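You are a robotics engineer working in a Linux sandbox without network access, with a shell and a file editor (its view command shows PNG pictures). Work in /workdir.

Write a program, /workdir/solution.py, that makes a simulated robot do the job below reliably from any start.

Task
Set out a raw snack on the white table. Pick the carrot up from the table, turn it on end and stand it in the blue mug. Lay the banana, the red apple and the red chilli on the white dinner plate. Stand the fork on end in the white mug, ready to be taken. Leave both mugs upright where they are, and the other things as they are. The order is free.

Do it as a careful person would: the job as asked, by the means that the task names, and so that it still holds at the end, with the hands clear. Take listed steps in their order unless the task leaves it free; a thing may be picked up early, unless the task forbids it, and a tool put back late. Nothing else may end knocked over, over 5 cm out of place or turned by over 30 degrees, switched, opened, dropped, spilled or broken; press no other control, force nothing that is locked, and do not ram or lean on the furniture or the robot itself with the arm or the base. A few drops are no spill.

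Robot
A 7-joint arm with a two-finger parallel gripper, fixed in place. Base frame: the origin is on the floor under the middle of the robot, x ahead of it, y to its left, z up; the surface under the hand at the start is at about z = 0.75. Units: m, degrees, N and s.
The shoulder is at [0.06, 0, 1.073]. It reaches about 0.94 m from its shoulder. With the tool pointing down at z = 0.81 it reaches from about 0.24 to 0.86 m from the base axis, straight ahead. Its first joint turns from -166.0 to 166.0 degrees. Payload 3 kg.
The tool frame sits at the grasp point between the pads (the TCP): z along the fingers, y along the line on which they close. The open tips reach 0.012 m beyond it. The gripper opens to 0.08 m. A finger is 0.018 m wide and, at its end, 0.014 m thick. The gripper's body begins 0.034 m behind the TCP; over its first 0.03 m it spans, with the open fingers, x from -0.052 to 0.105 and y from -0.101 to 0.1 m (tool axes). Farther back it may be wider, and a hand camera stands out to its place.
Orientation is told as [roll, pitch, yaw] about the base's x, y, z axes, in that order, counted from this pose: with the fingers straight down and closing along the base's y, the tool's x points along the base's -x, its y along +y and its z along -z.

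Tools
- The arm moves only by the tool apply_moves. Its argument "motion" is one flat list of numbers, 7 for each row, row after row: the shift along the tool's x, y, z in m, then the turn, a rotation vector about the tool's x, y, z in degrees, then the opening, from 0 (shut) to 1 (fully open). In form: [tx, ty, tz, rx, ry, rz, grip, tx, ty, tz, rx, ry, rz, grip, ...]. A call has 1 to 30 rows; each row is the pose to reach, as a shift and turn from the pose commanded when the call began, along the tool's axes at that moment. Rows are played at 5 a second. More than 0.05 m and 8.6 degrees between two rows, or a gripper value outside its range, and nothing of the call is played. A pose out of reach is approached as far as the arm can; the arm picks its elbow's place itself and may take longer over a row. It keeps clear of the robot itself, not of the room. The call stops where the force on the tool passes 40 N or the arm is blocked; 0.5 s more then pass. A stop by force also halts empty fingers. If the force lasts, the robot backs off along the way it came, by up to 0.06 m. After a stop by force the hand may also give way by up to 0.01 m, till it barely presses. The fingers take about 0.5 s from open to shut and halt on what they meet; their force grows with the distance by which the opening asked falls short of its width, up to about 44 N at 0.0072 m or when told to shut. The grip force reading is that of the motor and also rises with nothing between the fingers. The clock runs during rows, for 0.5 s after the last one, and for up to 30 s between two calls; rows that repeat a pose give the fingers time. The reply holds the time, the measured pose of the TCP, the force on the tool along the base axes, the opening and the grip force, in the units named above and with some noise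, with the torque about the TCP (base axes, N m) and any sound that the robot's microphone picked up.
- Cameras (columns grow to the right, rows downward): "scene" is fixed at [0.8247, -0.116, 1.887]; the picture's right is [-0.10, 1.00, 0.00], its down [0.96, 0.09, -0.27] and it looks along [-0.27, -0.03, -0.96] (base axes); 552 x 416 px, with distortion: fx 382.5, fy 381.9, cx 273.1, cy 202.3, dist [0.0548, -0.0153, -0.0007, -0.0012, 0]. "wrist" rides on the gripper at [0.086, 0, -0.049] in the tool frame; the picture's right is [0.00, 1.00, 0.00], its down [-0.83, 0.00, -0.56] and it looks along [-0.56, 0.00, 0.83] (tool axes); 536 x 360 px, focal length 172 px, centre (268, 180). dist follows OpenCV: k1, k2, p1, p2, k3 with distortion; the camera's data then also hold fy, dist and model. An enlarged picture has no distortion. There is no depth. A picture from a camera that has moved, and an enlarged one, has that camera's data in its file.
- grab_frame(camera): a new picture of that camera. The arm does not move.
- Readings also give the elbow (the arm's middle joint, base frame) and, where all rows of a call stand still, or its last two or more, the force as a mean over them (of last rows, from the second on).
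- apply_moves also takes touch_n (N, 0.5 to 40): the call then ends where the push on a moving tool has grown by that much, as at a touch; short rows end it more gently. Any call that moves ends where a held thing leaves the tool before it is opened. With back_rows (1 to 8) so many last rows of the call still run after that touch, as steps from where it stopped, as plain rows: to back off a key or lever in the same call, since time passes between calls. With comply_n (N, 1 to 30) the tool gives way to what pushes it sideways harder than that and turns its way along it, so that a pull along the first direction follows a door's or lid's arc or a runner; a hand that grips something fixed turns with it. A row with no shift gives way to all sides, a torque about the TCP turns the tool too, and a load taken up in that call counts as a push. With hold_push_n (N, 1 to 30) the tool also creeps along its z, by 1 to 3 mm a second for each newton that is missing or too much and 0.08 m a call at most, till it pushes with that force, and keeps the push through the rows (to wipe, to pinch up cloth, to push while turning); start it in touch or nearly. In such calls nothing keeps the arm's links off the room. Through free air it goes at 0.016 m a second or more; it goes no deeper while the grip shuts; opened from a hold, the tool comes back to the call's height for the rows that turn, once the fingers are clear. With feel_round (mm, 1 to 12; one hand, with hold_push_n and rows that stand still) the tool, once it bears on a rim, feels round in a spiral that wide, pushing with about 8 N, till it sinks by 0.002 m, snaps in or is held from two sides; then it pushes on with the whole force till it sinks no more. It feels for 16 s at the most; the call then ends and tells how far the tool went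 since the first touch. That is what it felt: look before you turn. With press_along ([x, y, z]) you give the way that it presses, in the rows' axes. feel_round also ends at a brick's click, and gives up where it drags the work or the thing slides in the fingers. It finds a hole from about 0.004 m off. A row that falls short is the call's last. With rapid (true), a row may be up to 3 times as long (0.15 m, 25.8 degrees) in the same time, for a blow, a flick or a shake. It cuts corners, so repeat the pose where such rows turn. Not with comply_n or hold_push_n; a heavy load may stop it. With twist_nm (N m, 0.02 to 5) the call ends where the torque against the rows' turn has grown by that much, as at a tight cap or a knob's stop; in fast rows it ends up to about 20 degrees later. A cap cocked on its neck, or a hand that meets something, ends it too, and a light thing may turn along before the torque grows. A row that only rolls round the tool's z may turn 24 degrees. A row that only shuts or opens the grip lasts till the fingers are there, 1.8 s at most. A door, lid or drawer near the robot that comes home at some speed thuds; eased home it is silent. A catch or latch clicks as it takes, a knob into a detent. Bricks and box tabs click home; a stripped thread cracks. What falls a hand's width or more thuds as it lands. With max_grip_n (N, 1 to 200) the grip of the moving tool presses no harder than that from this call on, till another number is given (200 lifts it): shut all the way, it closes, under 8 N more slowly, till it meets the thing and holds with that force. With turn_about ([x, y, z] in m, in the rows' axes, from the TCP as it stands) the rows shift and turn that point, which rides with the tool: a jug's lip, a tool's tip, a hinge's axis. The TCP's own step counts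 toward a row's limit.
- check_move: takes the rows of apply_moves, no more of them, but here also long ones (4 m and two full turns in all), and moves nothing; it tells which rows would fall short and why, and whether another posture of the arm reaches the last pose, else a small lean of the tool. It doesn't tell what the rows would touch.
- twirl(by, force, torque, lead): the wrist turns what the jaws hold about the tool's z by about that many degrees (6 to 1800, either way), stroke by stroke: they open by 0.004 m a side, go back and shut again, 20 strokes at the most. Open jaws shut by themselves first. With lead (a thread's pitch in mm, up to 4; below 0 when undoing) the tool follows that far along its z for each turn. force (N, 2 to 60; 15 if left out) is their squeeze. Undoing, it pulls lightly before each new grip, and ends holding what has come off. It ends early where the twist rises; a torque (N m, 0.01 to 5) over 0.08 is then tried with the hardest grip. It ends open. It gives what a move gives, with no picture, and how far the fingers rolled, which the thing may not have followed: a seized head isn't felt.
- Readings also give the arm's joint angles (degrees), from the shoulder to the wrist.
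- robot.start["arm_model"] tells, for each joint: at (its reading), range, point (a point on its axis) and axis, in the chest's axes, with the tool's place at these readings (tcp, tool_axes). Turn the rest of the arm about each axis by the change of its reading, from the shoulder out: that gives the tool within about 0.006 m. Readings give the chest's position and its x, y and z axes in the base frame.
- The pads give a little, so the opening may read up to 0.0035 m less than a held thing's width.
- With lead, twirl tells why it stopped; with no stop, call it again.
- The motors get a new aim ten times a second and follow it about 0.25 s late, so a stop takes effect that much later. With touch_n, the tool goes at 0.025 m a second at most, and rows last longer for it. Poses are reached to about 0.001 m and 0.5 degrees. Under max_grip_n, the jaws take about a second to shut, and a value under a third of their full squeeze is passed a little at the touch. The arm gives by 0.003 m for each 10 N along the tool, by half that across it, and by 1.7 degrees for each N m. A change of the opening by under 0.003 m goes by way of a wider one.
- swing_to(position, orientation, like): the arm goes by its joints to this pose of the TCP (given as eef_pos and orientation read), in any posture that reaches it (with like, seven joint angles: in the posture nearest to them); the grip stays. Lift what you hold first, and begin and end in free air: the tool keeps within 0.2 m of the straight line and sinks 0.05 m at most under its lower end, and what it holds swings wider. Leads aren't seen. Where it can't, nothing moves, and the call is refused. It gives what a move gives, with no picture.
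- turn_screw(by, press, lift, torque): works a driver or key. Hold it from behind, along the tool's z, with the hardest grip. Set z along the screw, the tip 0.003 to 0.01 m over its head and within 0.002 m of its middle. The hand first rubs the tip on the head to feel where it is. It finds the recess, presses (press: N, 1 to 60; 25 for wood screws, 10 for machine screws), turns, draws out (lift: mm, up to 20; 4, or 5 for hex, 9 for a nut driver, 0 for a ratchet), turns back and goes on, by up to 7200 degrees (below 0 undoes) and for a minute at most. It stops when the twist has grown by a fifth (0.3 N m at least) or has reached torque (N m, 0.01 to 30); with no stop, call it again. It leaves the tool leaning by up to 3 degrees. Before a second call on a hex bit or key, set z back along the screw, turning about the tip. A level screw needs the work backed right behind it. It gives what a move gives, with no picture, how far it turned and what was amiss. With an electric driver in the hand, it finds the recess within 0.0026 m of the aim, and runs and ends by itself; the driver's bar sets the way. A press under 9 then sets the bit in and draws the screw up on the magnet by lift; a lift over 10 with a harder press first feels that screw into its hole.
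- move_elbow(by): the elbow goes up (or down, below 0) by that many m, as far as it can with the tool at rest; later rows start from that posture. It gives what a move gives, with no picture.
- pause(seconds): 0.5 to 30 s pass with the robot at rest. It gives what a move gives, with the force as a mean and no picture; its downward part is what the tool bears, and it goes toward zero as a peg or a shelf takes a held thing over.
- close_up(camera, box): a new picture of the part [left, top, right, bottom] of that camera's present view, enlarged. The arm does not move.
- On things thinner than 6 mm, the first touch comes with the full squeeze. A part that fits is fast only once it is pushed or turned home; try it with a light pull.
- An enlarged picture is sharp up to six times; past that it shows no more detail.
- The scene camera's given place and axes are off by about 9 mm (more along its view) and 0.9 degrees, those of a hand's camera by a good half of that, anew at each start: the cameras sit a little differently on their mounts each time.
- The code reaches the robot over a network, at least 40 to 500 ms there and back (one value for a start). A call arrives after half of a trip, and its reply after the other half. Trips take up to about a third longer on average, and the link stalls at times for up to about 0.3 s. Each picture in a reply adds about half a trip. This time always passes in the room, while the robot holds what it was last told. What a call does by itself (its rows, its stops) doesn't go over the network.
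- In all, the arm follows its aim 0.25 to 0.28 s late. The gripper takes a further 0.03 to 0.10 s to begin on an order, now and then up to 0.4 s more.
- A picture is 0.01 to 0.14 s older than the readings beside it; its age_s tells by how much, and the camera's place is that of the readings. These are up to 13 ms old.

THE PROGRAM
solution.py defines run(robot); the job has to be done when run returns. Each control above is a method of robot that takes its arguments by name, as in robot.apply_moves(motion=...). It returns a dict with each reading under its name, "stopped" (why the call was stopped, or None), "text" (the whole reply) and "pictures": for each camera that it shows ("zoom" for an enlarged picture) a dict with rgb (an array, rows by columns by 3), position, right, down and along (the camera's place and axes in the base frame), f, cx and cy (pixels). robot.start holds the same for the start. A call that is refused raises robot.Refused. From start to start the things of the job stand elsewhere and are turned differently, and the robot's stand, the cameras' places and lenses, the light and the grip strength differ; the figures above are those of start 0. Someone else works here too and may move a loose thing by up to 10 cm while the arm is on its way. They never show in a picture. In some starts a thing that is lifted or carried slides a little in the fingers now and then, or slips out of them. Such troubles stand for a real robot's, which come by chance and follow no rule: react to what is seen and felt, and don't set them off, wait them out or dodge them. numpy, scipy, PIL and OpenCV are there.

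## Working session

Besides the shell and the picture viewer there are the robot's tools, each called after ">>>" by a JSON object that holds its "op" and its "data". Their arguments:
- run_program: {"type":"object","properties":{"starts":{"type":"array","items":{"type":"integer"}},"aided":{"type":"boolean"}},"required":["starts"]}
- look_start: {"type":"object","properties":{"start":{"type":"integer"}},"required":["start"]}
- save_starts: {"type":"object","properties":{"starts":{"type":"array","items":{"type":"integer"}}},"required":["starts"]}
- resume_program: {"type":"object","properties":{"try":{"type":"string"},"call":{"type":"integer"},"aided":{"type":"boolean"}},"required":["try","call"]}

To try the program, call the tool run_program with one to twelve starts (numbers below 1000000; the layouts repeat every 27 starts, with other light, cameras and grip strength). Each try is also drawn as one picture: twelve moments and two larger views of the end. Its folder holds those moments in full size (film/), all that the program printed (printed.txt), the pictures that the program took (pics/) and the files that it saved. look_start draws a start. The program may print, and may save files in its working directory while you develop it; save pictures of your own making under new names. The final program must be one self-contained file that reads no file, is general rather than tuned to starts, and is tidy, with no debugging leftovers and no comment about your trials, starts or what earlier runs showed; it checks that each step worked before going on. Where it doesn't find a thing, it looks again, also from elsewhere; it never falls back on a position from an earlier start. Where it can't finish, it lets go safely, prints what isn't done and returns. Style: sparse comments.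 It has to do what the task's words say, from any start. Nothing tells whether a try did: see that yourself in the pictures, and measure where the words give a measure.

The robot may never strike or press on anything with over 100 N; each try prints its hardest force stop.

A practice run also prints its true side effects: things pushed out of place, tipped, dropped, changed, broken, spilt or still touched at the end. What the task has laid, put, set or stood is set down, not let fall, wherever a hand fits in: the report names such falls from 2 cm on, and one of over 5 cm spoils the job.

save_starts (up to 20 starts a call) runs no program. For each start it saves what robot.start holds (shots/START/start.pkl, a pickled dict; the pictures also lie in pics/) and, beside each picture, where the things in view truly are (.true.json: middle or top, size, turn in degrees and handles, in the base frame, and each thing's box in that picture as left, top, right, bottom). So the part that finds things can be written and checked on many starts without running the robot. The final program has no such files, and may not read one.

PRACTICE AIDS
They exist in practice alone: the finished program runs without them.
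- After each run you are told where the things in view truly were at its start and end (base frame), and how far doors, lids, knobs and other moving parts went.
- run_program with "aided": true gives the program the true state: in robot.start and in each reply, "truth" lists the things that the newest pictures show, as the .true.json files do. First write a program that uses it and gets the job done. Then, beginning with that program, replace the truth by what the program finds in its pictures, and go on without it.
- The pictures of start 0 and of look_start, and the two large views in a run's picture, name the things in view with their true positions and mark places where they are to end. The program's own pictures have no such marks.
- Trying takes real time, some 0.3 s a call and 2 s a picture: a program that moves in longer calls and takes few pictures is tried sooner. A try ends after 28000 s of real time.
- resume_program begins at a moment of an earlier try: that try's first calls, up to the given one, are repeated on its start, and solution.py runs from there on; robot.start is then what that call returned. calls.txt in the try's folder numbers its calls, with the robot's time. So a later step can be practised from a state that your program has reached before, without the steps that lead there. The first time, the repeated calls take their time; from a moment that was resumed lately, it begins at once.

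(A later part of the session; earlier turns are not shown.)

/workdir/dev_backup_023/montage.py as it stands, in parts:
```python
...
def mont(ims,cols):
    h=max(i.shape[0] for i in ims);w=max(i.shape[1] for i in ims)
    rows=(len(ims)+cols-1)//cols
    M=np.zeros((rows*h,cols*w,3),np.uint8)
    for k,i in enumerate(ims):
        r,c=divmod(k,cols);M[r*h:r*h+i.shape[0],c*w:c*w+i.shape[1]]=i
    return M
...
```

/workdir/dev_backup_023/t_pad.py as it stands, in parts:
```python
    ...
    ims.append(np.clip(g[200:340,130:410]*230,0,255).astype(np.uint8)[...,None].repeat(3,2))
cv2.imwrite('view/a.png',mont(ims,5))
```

>>> {"op": "run_program", "data": {"starts": [224,225,226,327,328,329,330,331,332,333,334,335]}}

```text
start 224: the program ran to its end; ended at 482 s after 223 calls; force stops 0; side effects: none; picture: runs/028_start224/film.png
truly, at the start (base frame, m): carrot middle [0.38, 0.073, 0.766], turned -132.0 degrees; mug middle [0.585, 0.036, 0.797], turned 1.0 degrees; banana middle [0.695, 0.192, 0.766]; dinner plate middle [0.303, 0.358, 0.762], turned -158.0 degrees; apple middle [0.668, -0.287, 0.783], turned 38.0 degrees; chilli middle [0.808, 0.249, 0.759], turned 99.0 degrees; fork middle [0.44, -0.314, 0.761], turned 65.0 degrees; mug middle [0.602, -0.151, 0.797], turned -177.0 degrees; potato middle [0.3, -0.449, 0.774], turned 0.0 degrees; masking tape middle [0.51, -0.51, 0.762], turned 0.0 degrees
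truly, at the end (base frame, m): carrot middle [0.557, 0.05, 0.841], turned -58.0 degrees; mug middle [0.585, 0.036, 0.797], turned 1.0 degrees; banana middle [0.35, 0.344, 0.773]; dinner plate middle [0.303, 0.358, 0.762], turned -158.0 degrees; apple middle [0.296, 0.356, 0.789], turned 158.0 degrees; chilli middle [0.248, 0.377, 0.766], turned 56.0 degrees; fork middle [0.614, -0.124, 0.838], turned -79.0 degrees; mug middle [0.602, -0.151, 0.797], turned -177.0 degrees; onion middle [0.78, -0.25, 0.789], turned 10.0 degrees; takeout bowl middle [0.769, 0.058, 0.785], turned 0.0 degrees; paper cup middle [0.92, -0.23, 0.806], turned 0.0 degrees
truly, parts that move: clamp release lever turns from 0 (shut) to 20 (open) degrees: -0 at the start, -0 to -0 on the way, -0 at the end; clamp jaw slides from -27 (shut) to 30 (open) mm: -0.8 at the start, -0.8 to -0.8 on the way, -0.8 at the end
fork: the fork is not seen where it was
The snack is set out.

start 225: the program ran to its end; ended at 515 s after 271 calls; force stops 0; side effects: none; picture: runs/028_start225/film.png
truly, at the start (base frame, m): carrot middle [0.363, 0.351, 0.766], turned -169.0 degrees; mug middle [0.602, 0.273, 0.797], turned -176.0 degrees; banana middle [0.745, 0.492, 0.766]; dinner plate middle [0.359, 0.603, 0.762], turned 88.0 degrees; apple middle [0.597, 0.065, 0.783], turned -69.0 degrees; chilli middle [0.565, 0.619, 0.759], turned 79.0 degrees; fork middle [0.354, 0.215, 0.761], turned -40.0 degrees; mug middle [0.598, 0.17, 0.797], turned 0.0 degrees
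truly, at the end (base frame, m): carrot middle [0.629, 0.252, 0.836], turned 109.0 degrees; mug middle [0.602, 0.273, 0.797], turned -176.0 degrees; banana middle [0.409, 0.587, 0.773]; dinner plate middle [0.359, 0.603, 0.762], turned 88.0 degrees; apple middle [0.361, 0.604, 0.789], turned 36.0 degrees; chilli middle [0.303, 0.621, 0.766], turned 64.0 degrees; fork middle [0.584, 0.197, 0.839], turned -106.0 degrees; mug middle [0.598, 0.17, 0.797], turned 0.0 degrees; onion middle [0.83, 0.05, 0.789], turned 10.0 degrees; takeout bowl middle [0.819, 0.358, 0.785], turned 0.0 degrees
carrot: it slipped out of the fingers
carrot: it slipped out of the fingers
fork: it slipped out of the fingers
The snack is set out.

start 226: the program ran to its end; ended at 356 s after 200 calls; force stops 0; side effects: none; picture: runs/028_start226/film.png
truly, at the start (base frame, m): carrot middle [0.419, 0.182, 0.766], turned -152.0 degrees; mug middle [0.561, 0.395, 0.797], turned -115.0 degrees; banana middle [0.568, 0.627, 0.766]; dinner plate middle [0.294, 0.471, 0.762], turned -46.0 degrees; apple middle [0.749, 0.354, 0.783], turned -39.0 degrees; chilli middle [0.469, 0.679, 0.759], turned 38.0 degrees; fork middle [0.53, 0.03, 0.761], turned -111.0 degrees; mug middle [0.805, 0.224, 0.797], turned -18.0 degrees; potato middle [0.742, -0.105, 0.774], turned 45.0 degrees
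truly, at the end (base frame, m): carrot middle [0.577, 0.404, 0.839], turned 150.0 degrees; mug middle [0.561, 0.395, 0.797], turned -115.0 degrees; banana middle [0.346, 0.48, 0.773]; dinner plate middle [0.294, 0.471, 0.762], turned -46.0 degrees; apple middle [0.29, 0.466, 0.789], turned -24.0 degrees; chilli middle [0.24, 0.493, 0.766], turned 57.0 degrees; fork middle [0.789, 0.256, 0.838], turned -88.0 degrees; mug middle [0.805, 0.224, 0.797], turned -18.0 degrees; onion middle [0.94, 0.375, 0.789], turned 55.0 degrees; masking tape middle [0.933, 0.0, 0.762], turned 45.0 degrees; hex key middle [1.032, 0.085, 0.752], turned 130.0 degrees; potato middle [0.742, -0.105, 0.774], turned 45.0 degrees
truly, parts that move: clamp release lever turns from 0 (shut) to 20 (open) degrees: -0 at the start, -0 to -0 on the way, -0 at the end
The snack is set out.

start 327: the program ran to its end; ended at 413 s after 201 calls; force stops 0; side effects: none; picture: runs/028_start327/film.png
truly, at the start (base frame, m): carrot middle [0.416, 0.035, 0.766], turned -68.0 degrees; mug middle [0.605, 0.032, 0.797], turned 89.0 degrees; banana middle [0.745, 0.142, 0.766]; dinner plate middle [0.371, 0.303, 0.762], turned -165.0 degrees; apple middle [0.697, -0.325, 0.783], turned -46.0 degrees; chilli middle [0.835, 0.395, 0.759], turned 34.0 degrees; fork middle [0.34, -0.281, 0.761], turned 105.0 degrees; mug middle [0.657, -0.151, 0.797], turned 59.0 degrees
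truly, at the end (base frame, m): carrot middle [0.595, 0.028, 0.84], turned -57.0 degrees; mug middle [0.605, 0.032, 0.797], turned 89.0 degrees; banana middle [0.418, 0.289, 0.773]; dinner plate middle [0.371, 0.303, 0.762], turned -165.0 degrees; apple middle [0.362, 0.302, 0.789], turned -1.0 degrees; chilli middle [0.335, 0.345, 0.767], turned 6.0 degrees; fork middle [0.646, -0.139, 0.839], turned -75.0 degrees; mug middle [0.657, -0.151, 0.797], turned 59.0 degrees; takeout bowl middle [0.819, 0.008, 0.785], turned 0.0 degrees; onion middle [0.83, -0.3, 0.789], turned 10.0 degrees; paper cup middle [0.97, -0.28, 0.806], turned 0.0 degrees
truly, parts that move: clamp release lever turns from 0 (shut) to 20 (open) degrees: -0 at the start, -0 to -0 on the way, -0 at the end; clamp jaw slides from -27 (shut) to 30 (open) mm: -0.8 at the start, -0.8 to -0.8 on the way, -0.8 at the end
The snack is set out.

start 328: the program ran to its end; ended at 491 s after 227 calls; force stops 0; side effects: none; picture: runs/028_start328/film.png
truly, at the start (base frame, m): carrot middle [0.324, 0.36, 0.766], turned -65.0 degrees; mug middle [0.548, 0.35, 0.797], turned 0.0 degrees; banana middle [0.695, 0.492, 0.766]; dinner plate middle [0.325, 0.645, 0.762], turned 4.0 degrees; apple middle [0.526, 0.035, 0.783], turned -3.0 degrees; chilli middle [0.527, 0.462, 0.759], turned -64.0 degrees; fork middle [0.364, -0.02, 0.761], turned -14.0 degrees; mug middle [0.495, 0.213, 0.797], turned -63.0 degrees
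truly, at the end (base frame, m): carrot middle [0.517, 0.361, 0.841], turned -45.0 degrees; mug middle [0.548, 0.35, 0.797], turned 0.0 degrees; banana middle [0.37, 0.615, 0.773]; dinner plate middle [0.325, 0.645, 0.762], turned 4.0 degrees; apple middle [0.324, 0.645, 0.789], turned 117.0 degrees; chilli middle [0.299, 0.695, 0.767], turned -4.0 degrees; fork middle [0.495, 0.255, 0.838], turned -101.0 degrees; mug middle [0.495, 0.213, 0.797], turned -63.0 degrees; takeout bowl middle [0.769, 0.358, 0.785], turned 0.0 degrees; onion middle [0.78, 0.05, 0.789], turned 10.0 degrees
fork: the hand met something on its way down
The snack is set out.

start 329: the program ran to its end; ended at 400 s after 202 calls; force stops 0; side effects: none; picture: runs/028_start329/film.png
truly, at the start (base frame, m): carrot middle [0.467, 0.053, 0.766], turned -175.0 degrees; mug middle [0.588, 0.174, 0.797], turned 33.0 degrees; banana middle [0.695, 0.292, 0.766]; dinner plate middle [0.3, 0.408, 0.762], turned 15.0 degrees; apple middle [0.622, 0.0, 0.783], turned 22.0 degrees; chilli middle [0.802, 0.443, 0.759], turned 78.0 degrees; fork middle [0.298, -0.215, 0.761], turned -2.0 degrees; mug middle [0.506, -0.131, 0.797], turned -53.0 degrees
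truly, at the end (base frame, m): carrot middle [0.557, 0.172, 0.841], turned -34.0 degrees; mug middle [0.588, 0.174, 0.797], turned 33.0 degrees; banana middle [0.354, 0.408, 0.773]; dinner plate middle [0.3, 0.408, 0.762], turned 15.0 degrees; apple middle [0.302, 0.405, 0.789], turned 33.0 degrees; chilli middle [0.247, 0.428, 0.766], turned 59.0 degrees; fork middle [0.49, -0.091, 0.837], turned -80.0 degrees; mug middle [0.506, -0.131, 0.797], turned -53.0 degrees; onion middle [0.78, -0.15, 0.789], turned 10.0 degrees; masking tape middle [0.51, -0.41, 0.762], turned 0.0 degrees; potato middle [0.3, -0.349, 0.774], turned 0.0 degrees
truly, parts that move: clamp release lever turns from 0 (shut) to 20 (open) degrees: -0 at the start, -0 to -0 on the way, -0 at the end
The snack is set out.

start 330: the program ran to its end; ended at 541 s after 298 calls; force stops 0; side effects: none; picture: runs/028_start330/film.png
truly, at the start (base frame, m): carrot middle [0.381, -0.153, 0.766], turned -18.0 degrees; mug middle [0.666, -0.061, 0.797], turned 102.0 degrees; banana middle [0.745, 0.042, 0.766]; dinner plate middle [0.435, 0.116, 0.762], turned -77.0 degrees; apple middle [0.566, -0.389, 0.783], turned 5.0 degrees; chilli middle [0.85, 0.143, 0.759], turned -165.0 degrees; fork middle [0.286, -0.428, 0.761], turned -92.0 degrees; mug middle [0.634, -0.237, 0.797], turned -28.0 degrees; potato middle [0.599, 0.359, 0.776], turned 70.0 degrees; raisin bagel middle [0.71, 0.243, 0.769]; wide usb plug middle [0.546, 0.488, 0.753], turned -140.0 degrees
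truly, at the end (base frame, m): carrot middle [0.667, -0.103, 0.836], turned 75.0 degrees; mug middle [0.666, -0.061, 0.797], turned 102.0 degrees; banana middle [0.449, 0.07, 0.773]; dinner plate middle [0.435, 0.116, 0.762], turned -77.0 degrees; apple middle [0.434, 0.124, 0.789], turned 80.0 degrees; chilli middle [0.453, 0.169, 0.767], turned -43.0 degrees; fork middle [0.622, -0.203, 0.838], turned -106.0 degrees; mug middle [0.634, -0.237, 0.797], turned -28.0 degrees; takeout bowl middle [0.819, -0.092, 0.785], turned 0.0 degrees; onion middle [0.83, -0.4, 0.789], turned 10.0 degrees
truly, parts that move: clamp release lever turns from 0 (shut) to 20 (open) degrees: -0 at the start, -0 to -0 on the way, -0 at the end; clamp jaw slides from -27 (shut) to 30 (open) mm: -0.8 at the start, -0.8 to -0.8 on the way, -0.8 at the end
carrot: it slipped out of the fingers
carrot: it slipped out of the fingers
carrot: it slipped out of the fingers
The snack is set out.

start 331: the program ran to its end; ended at 438 s after 200 calls; force stops 0; side effects: none; picture: runs/028_start331/film.png
truly, at the start (base frame, m): carrot middle [0.367, -0.179, 0.766], turned 169.0 degrees; mug middle [0.455, -0.006, 0.797], turned -5.0 degrees; banana middle [0.695, 0.092, 0.766]; dinner plate middle [0.4, 0.21, 0.762], turned 0.0 degrees; apple middle [0.591, 0.005, 0.783], turned -118.0 degrees; chilli middle [0.868, 0.205, 0.759], turned -16.0 degrees; fork middle [0.464, -0.406, 0.761], turned -13.0 degrees; mug middle [0.557, -0.203, 0.797], turned -110.0 degrees
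truly, at the end (base frame, m): mug middle [0.455, -0.006, 0.797], turned -5.0 degrees; banana middle [0.444, 0.179, 0.773]; dinner plate middle [0.4, 0.21, 0.762], turned 0.0 degrees; apple middle [0.4, 0.211, 0.789], turned -102.0 degrees; chilli middle [0.391, 0.266, 0.767], turned -15.0 degrees; fork middle [0.559, -0.159, 0.839], turned -74.0 degrees; mug middle [0.557, -0.203, 0.797], turned -110.0 degrees; takeout bowl middle [0.769, -0.042, 0.785], turned 0.0 degrees; onion middle [0.78, -0.35, 0.789], turned 10.0 degrees; paper cup middle [0.92, -0.33, 0.806], turned 0.0 degrees
truly, parts that move: clamp jaw slides from -27 (shut) to 30 (open) mm: -0.8 at the start, -0.8 to -0.8 on the way, -0.8 at the end; clamp release lever turns from 0 (shut) to 20 (open) degrees: -0 at the start, -0 to -0 on the way, -0 at the end
The snack is set out.

start 332: the program ran to its end; ended at 459 s after 201 calls; force stops 0; side effects: none; picture: runs/028_start332/film.png
truly, at the start (base frame, m): carrot middle [0.38, 0.073, 0.766], turned -132.0 degrees; mug middle [0.585, 0.036, 0.797], turned 1.0 degrees; banana middle [0.695, 0.192, 0.766]; dinner plate middle [0.303, 0.358, 0.762], turned -158.0 degrees; apple middle [0.668, -0.287, 0.783], turned 38.0 degrees; chilli middle [0.808, 0.249, 0.759], turned 99.0 degrees; fork middle [0.44, -0.314, 0.761], turned 65.0 degrees; mug middle [0.602, -0.151, 0.797], turned -177.0 degrees; raisin bagel middle [0.66, 0.393, 0.769]; potato middle [0.549, 0.509, 0.776], turned 70.0 degrees
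truly, at the end (base frame, m): carrot middle [0.555, 0.049, 0.841], turned -52.0 degrees; mug middle [0.585, 0.036, 0.797], turned 1.0 degrees; banana middle [0.349, 0.345, 0.773]; dinner plate middle [0.303, 0.358, 0.762], turned -158.0 degrees; apple middle [0.296, 0.355, 0.789], turned 157.0 degrees; chilli middle [0.248, 0.377, 0.766], turned 56.0 degrees; fork middle [0.614, -0.125, 0.838], turned -77.0 degrees; mug middle [0.602, -0.151, 0.797], turned -177.0 degrees; onion middle [0.78, -0.25, 0.789], turned 10.0 degrees; takeout bowl middle [0.769, 0.058, 0.785], turned 0.0 degrees; paper cup middle [0.92, -0.23, 0.806], turned 0.0 degrees
truly, parts that move: clamp release lever turns from 0 (shut) to 20 (open) degrees: -0 at the start, -0 to -0 on the way, -0 at the end; clamp jaw slides from -27 (shut) to 30 (open) mm: -0.8 at the start, -0.8 to -0.8 on the way, -0.8 at the end
The snack is set out.

start 333: the program ran to its end; ended at 383 s after 199 calls; force stops 0; side effects: none; picture: runs/028_start333/film.png
truly, at the start (base frame, m): carrot middle [0.363, 0.351, 0.766], turned -169.0 degrees; mug middle [0.602, 0.273, 0.797], turned -176.0 degrees; banana middle [0.745, 0.492, 0.766]; dinner plate middle [0.359, 0.603, 0.762], turned 88.0 degrees; apple middle [0.597, 0.065, 0.783], turned -69.0 degrees; chilli middle [0.565, 0.619, 0.759], turned 79.0 degrees; fork middle [0.354, 0.215, 0.761], turned -40.0 degrees; mug middle [0.598, 0.17, 0.797], turned 0.0 degrees
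truly, at the end (base frame, m): carrot middle [0.627, 0.26, 0.839], turned 107.0 degrees; mug middle [0.602, 0.273, 0.797], turned -176.0 degrees; banana middle [0.409, 0.585, 0.773]; dinner plate middle [0.359, 0.603, 0.762], turned 89.0 degrees; apple middle [0.358, 0.602, 0.789], turned 6.0 degrees; chilli middle [0.302, 0.623, 0.766], turned 63.0 degrees; fork middle [0.588, 0.195, 0.838], turned -110.0 degrees; mug middle [0.598, 0.17, 0.797], turned 0.0 degrees; onion middle [0.83, 0.05, 0.789], turned 10.0 degrees; takeout bowl middle [0.819, 0.358, 0.785], turned 0.0 degrees
The snack is set out.

start 334: the program ran to its end; ended at 533 s after 250 calls; force stops 0; side effects: none; picture: runs/028_start334/film.png
truly, at the start (base frame, m): carrot middle [0.419, 0.182, 0.766], turned -152.0 degrees; mug middle [0.561, 0.395, 0.797], turned -115.0 degrees; banana middle [0.568, 0.627, 0.766]; dinner plate middle [0.294, 0.471, 0.762], turned -46.0 degrees; apple middle [0.749, 0.354, 0.783], turned -39.0 degrees; chilli middle [0.469, 0.679, 0.759], turned 38.0 degrees; fork middle [0.53, 0.03, 0.761], turned -111.0 degrees; mug middle [0.805, 0.224, 0.797], turned -18.0 degrees
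truly, at the end (base frame, m): carrot middle [0.571, 0.405, 0.839], turned 150.0 degrees; mug middle [0.561, 0.395, 0.797], turned -115.0 degrees; banana middle [0.346, 0.481, 0.773]; dinner plate middle [0.294, 0.471, 0.762], turned -46.0 degrees; apple middle [0.294, 0.472, 0.789], turned -10.0 degrees; chilli middle [0.239, 0.487, 0.767], turned 53.0 degrees; fork middle [0.792, 0.257, 0.838], turned -90.0 degrees; mug middle [0.805, 0.224, 0.797], turned -18.0 degrees; onion middle [0.94, 0.375, 0.789], turned 55.0 degrees; masking tape middle [0.933, 0.0, 0.762], turned 45.0 degrees; hex key middle [1.032, 0.085, 0.752], turned 130.0 degrees; potato middle [0.742, -0.105, 0.774], turned 45.0 degrees
truly, parts that move: clamp release lever turns from 0 (shut) to 20 (open) degrees: -0 at the start, -0 to -0 on the way, -0 at the end
fork: it slipped out of the fingers
fork: it slipped out of the fingers
The snack is set out.

start 335: the program ran to its end; ended at 356 s after 200 calls; force stops 0; side effects: none; picture: runs/028_start335/film.png
truly, at the start (base frame, m): carrot middle [0.923, -0.038, 0.766], turned 28.0 degrees; mug middle [0.765, -0.064, 0.797], turned 72.0 degrees; banana middle [0.555, -0.242, 0.766]; dinner plate middle [0.871, -0.312, 0.762], turned 86.0 degrees; apple middle [0.573, 0.223, 0.783], turned 79.0 degrees; chilli middle [0.428, -0.444, 0.759], turned -13.0 degrees; fork middle [0.858, 0.264, 0.761], turned 39.0 degrees; mug middle [0.865, 0.11, 0.797], turned 57.0 degrees; onion middle [0.47, 0.2, 0.789], turned -170.0 degrees; paper cup middle [0.33, 0.18, 0.806], turned 180.0 degrees; hex key middle [0.61, 0.47, 0.752], turned -95.0 degrees
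truly, at the end (base frame, m): carrot middle [0.738, -0.081, 0.839], turned -4.0 degrees; mug middle [0.765, -0.064, 0.797], turned 72.0 degrees; banana middle [0.823, -0.335, 0.773]; dinner plate middle [0.871, -0.312, 0.762], turned 86.0 degrees; apple middle [0.871, -0.313, 0.789], turned -103.0 degrees; chilli middle [0.889, -0.258, 0.767], turned -43.0 degrees; fork middle [0.864, 0.07, 0.838], turned 114.0 degrees; mug middle [0.865, 0.11, 0.797], turned 57.0 degrees; potato middle [0.95, 0.399, 0.774], turned 180.0 degrees
truly, parts that move: clamp release lever turns from 0 (shut) to 20 (open) degrees: -0 at the start, -0 to -0 on the way, -0 at the end; clamp jaw slides from -27 (shut) to 30 (open) mm: -0.8 at the start, -0.8 to -0.8 on the way, -0.8 at the end
The snack is set out.
```

```bash
cd /workdir && cmp solution.py dev/solution_025.py && cmp solution.py runs/028_start335/solution.py && python3 - <<'EOF'
import cv2,glob,sys,numpy as np
sys.path.insert(0,'dev'); from montage import mont
ims=[]
for s in (331,330,225):
    fs=sorted((f for f in glob.glob(f'runs/028_start{s}/pics/*.png')),key=lambda f:int(f.split('/')[-1].split('_')[0]))
    for f in (fs[-6],fs[-4],fs[-1]):
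        im=cv2.imread(f); cv2.putText(im,f'{s} '+f.split('/')[-1],(5,16),0,.55,(0,0,255),2); ims.append(im)
M=mont(ims,3); s=min(1,1350/M.shape[1]); cv2.imwrite('view/a.png',cv2.resize(M,None,fx=s,fy=s,interpolation=cv2.INTER_AREA))
EOF
for d in runs/025_* runs/026_* runs/028_*; do echo "$(basename $d) slips $(grep -c slipped $d/printed.txt) met $(grep -c 'met something' $d/printed.txt) moved $(grep -c 'not seen' $d/printed.txt) $(tail -1 $d/printed.txt)"; done | grep -v "slips 0 met 0 moved 0 The snack is set out"; grep -n "open(\|pickle\|import\|time\.\|truth" solution.py
```

```text
025_start201 slips 0 met 0 moved 1 The snack is set out.
025_start205 slips 2 met 0 moved 0 The snack is set out.
025_start207 slips 0 met 0 moved 2 The snack is set out.
026_start216 slips 0 met 0 moved 1 The snack is set out.
026_start218 slips 1 met 1 moved 0 The snack is set out.
026_start219 slips 5 met 0 moved 0 The snack is set out.
026_start222 slips 0 met 0 moved 1 The snack is set out.
028_start224 slips 0 met 0 moved 1 The snack is set out.
028_start225 slips 3 met 0 moved 0 The snack is set out.
028_start328 slips 0 met 1 moved 0 The snack is set out.
028_start330 slips 3 met 0 moved 0 The snack is set out.
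028_start334 slips 2 met 0 moved 0 The snack is set out.
1:from collections import Counter, namedtuple
2:from contextlib import suppress
3:from functools import partial
4:from types import SimpleNamespace
6:import cv2
7:import numpy as np
8:from scipy import ndimage
9:from scipy.optimize import least_squares
10:from scipy.spatial.transform import Rotation, Slerp
```

View /workdir/view/a.png

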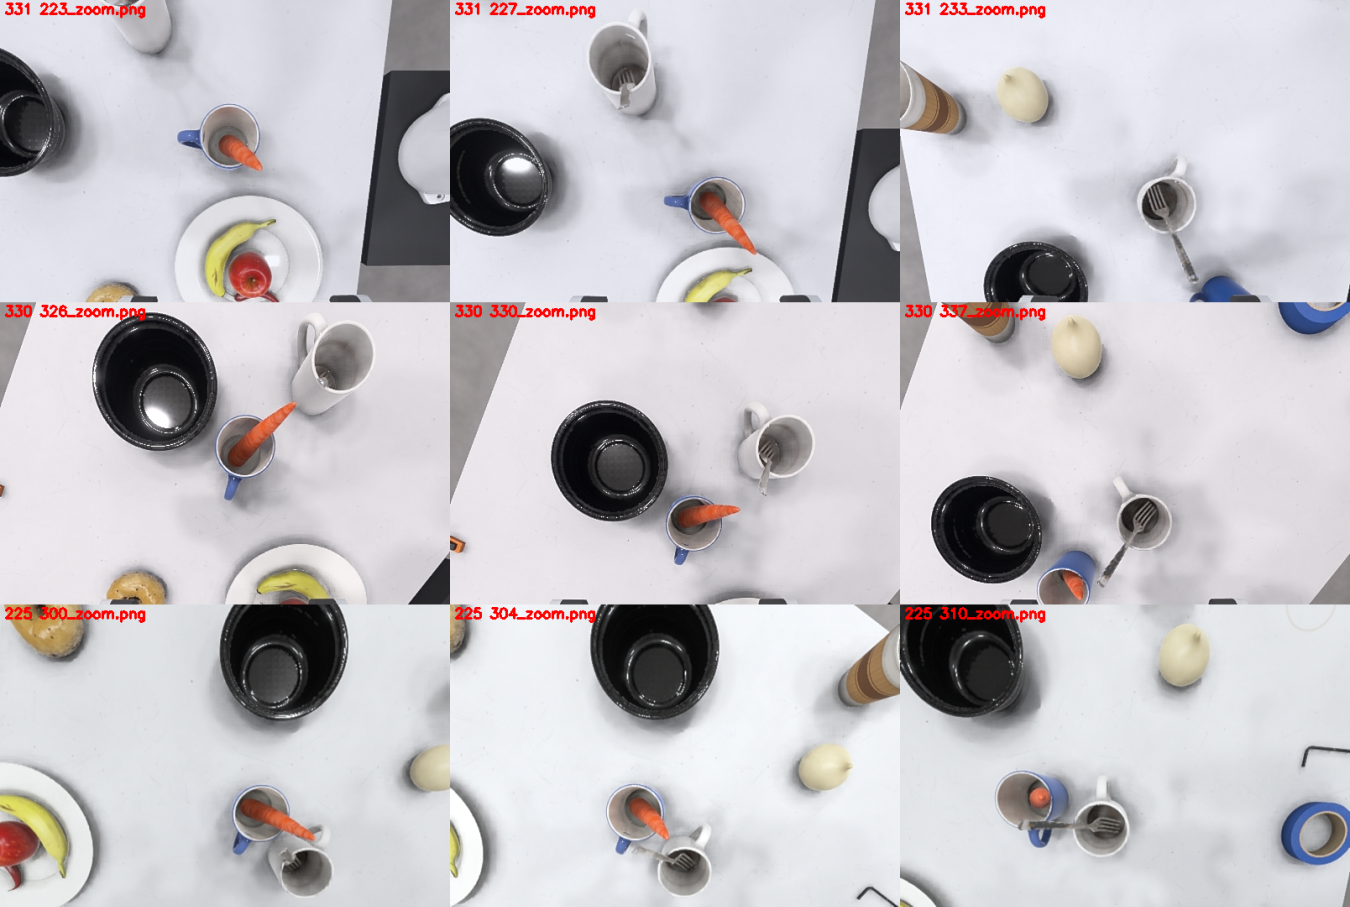

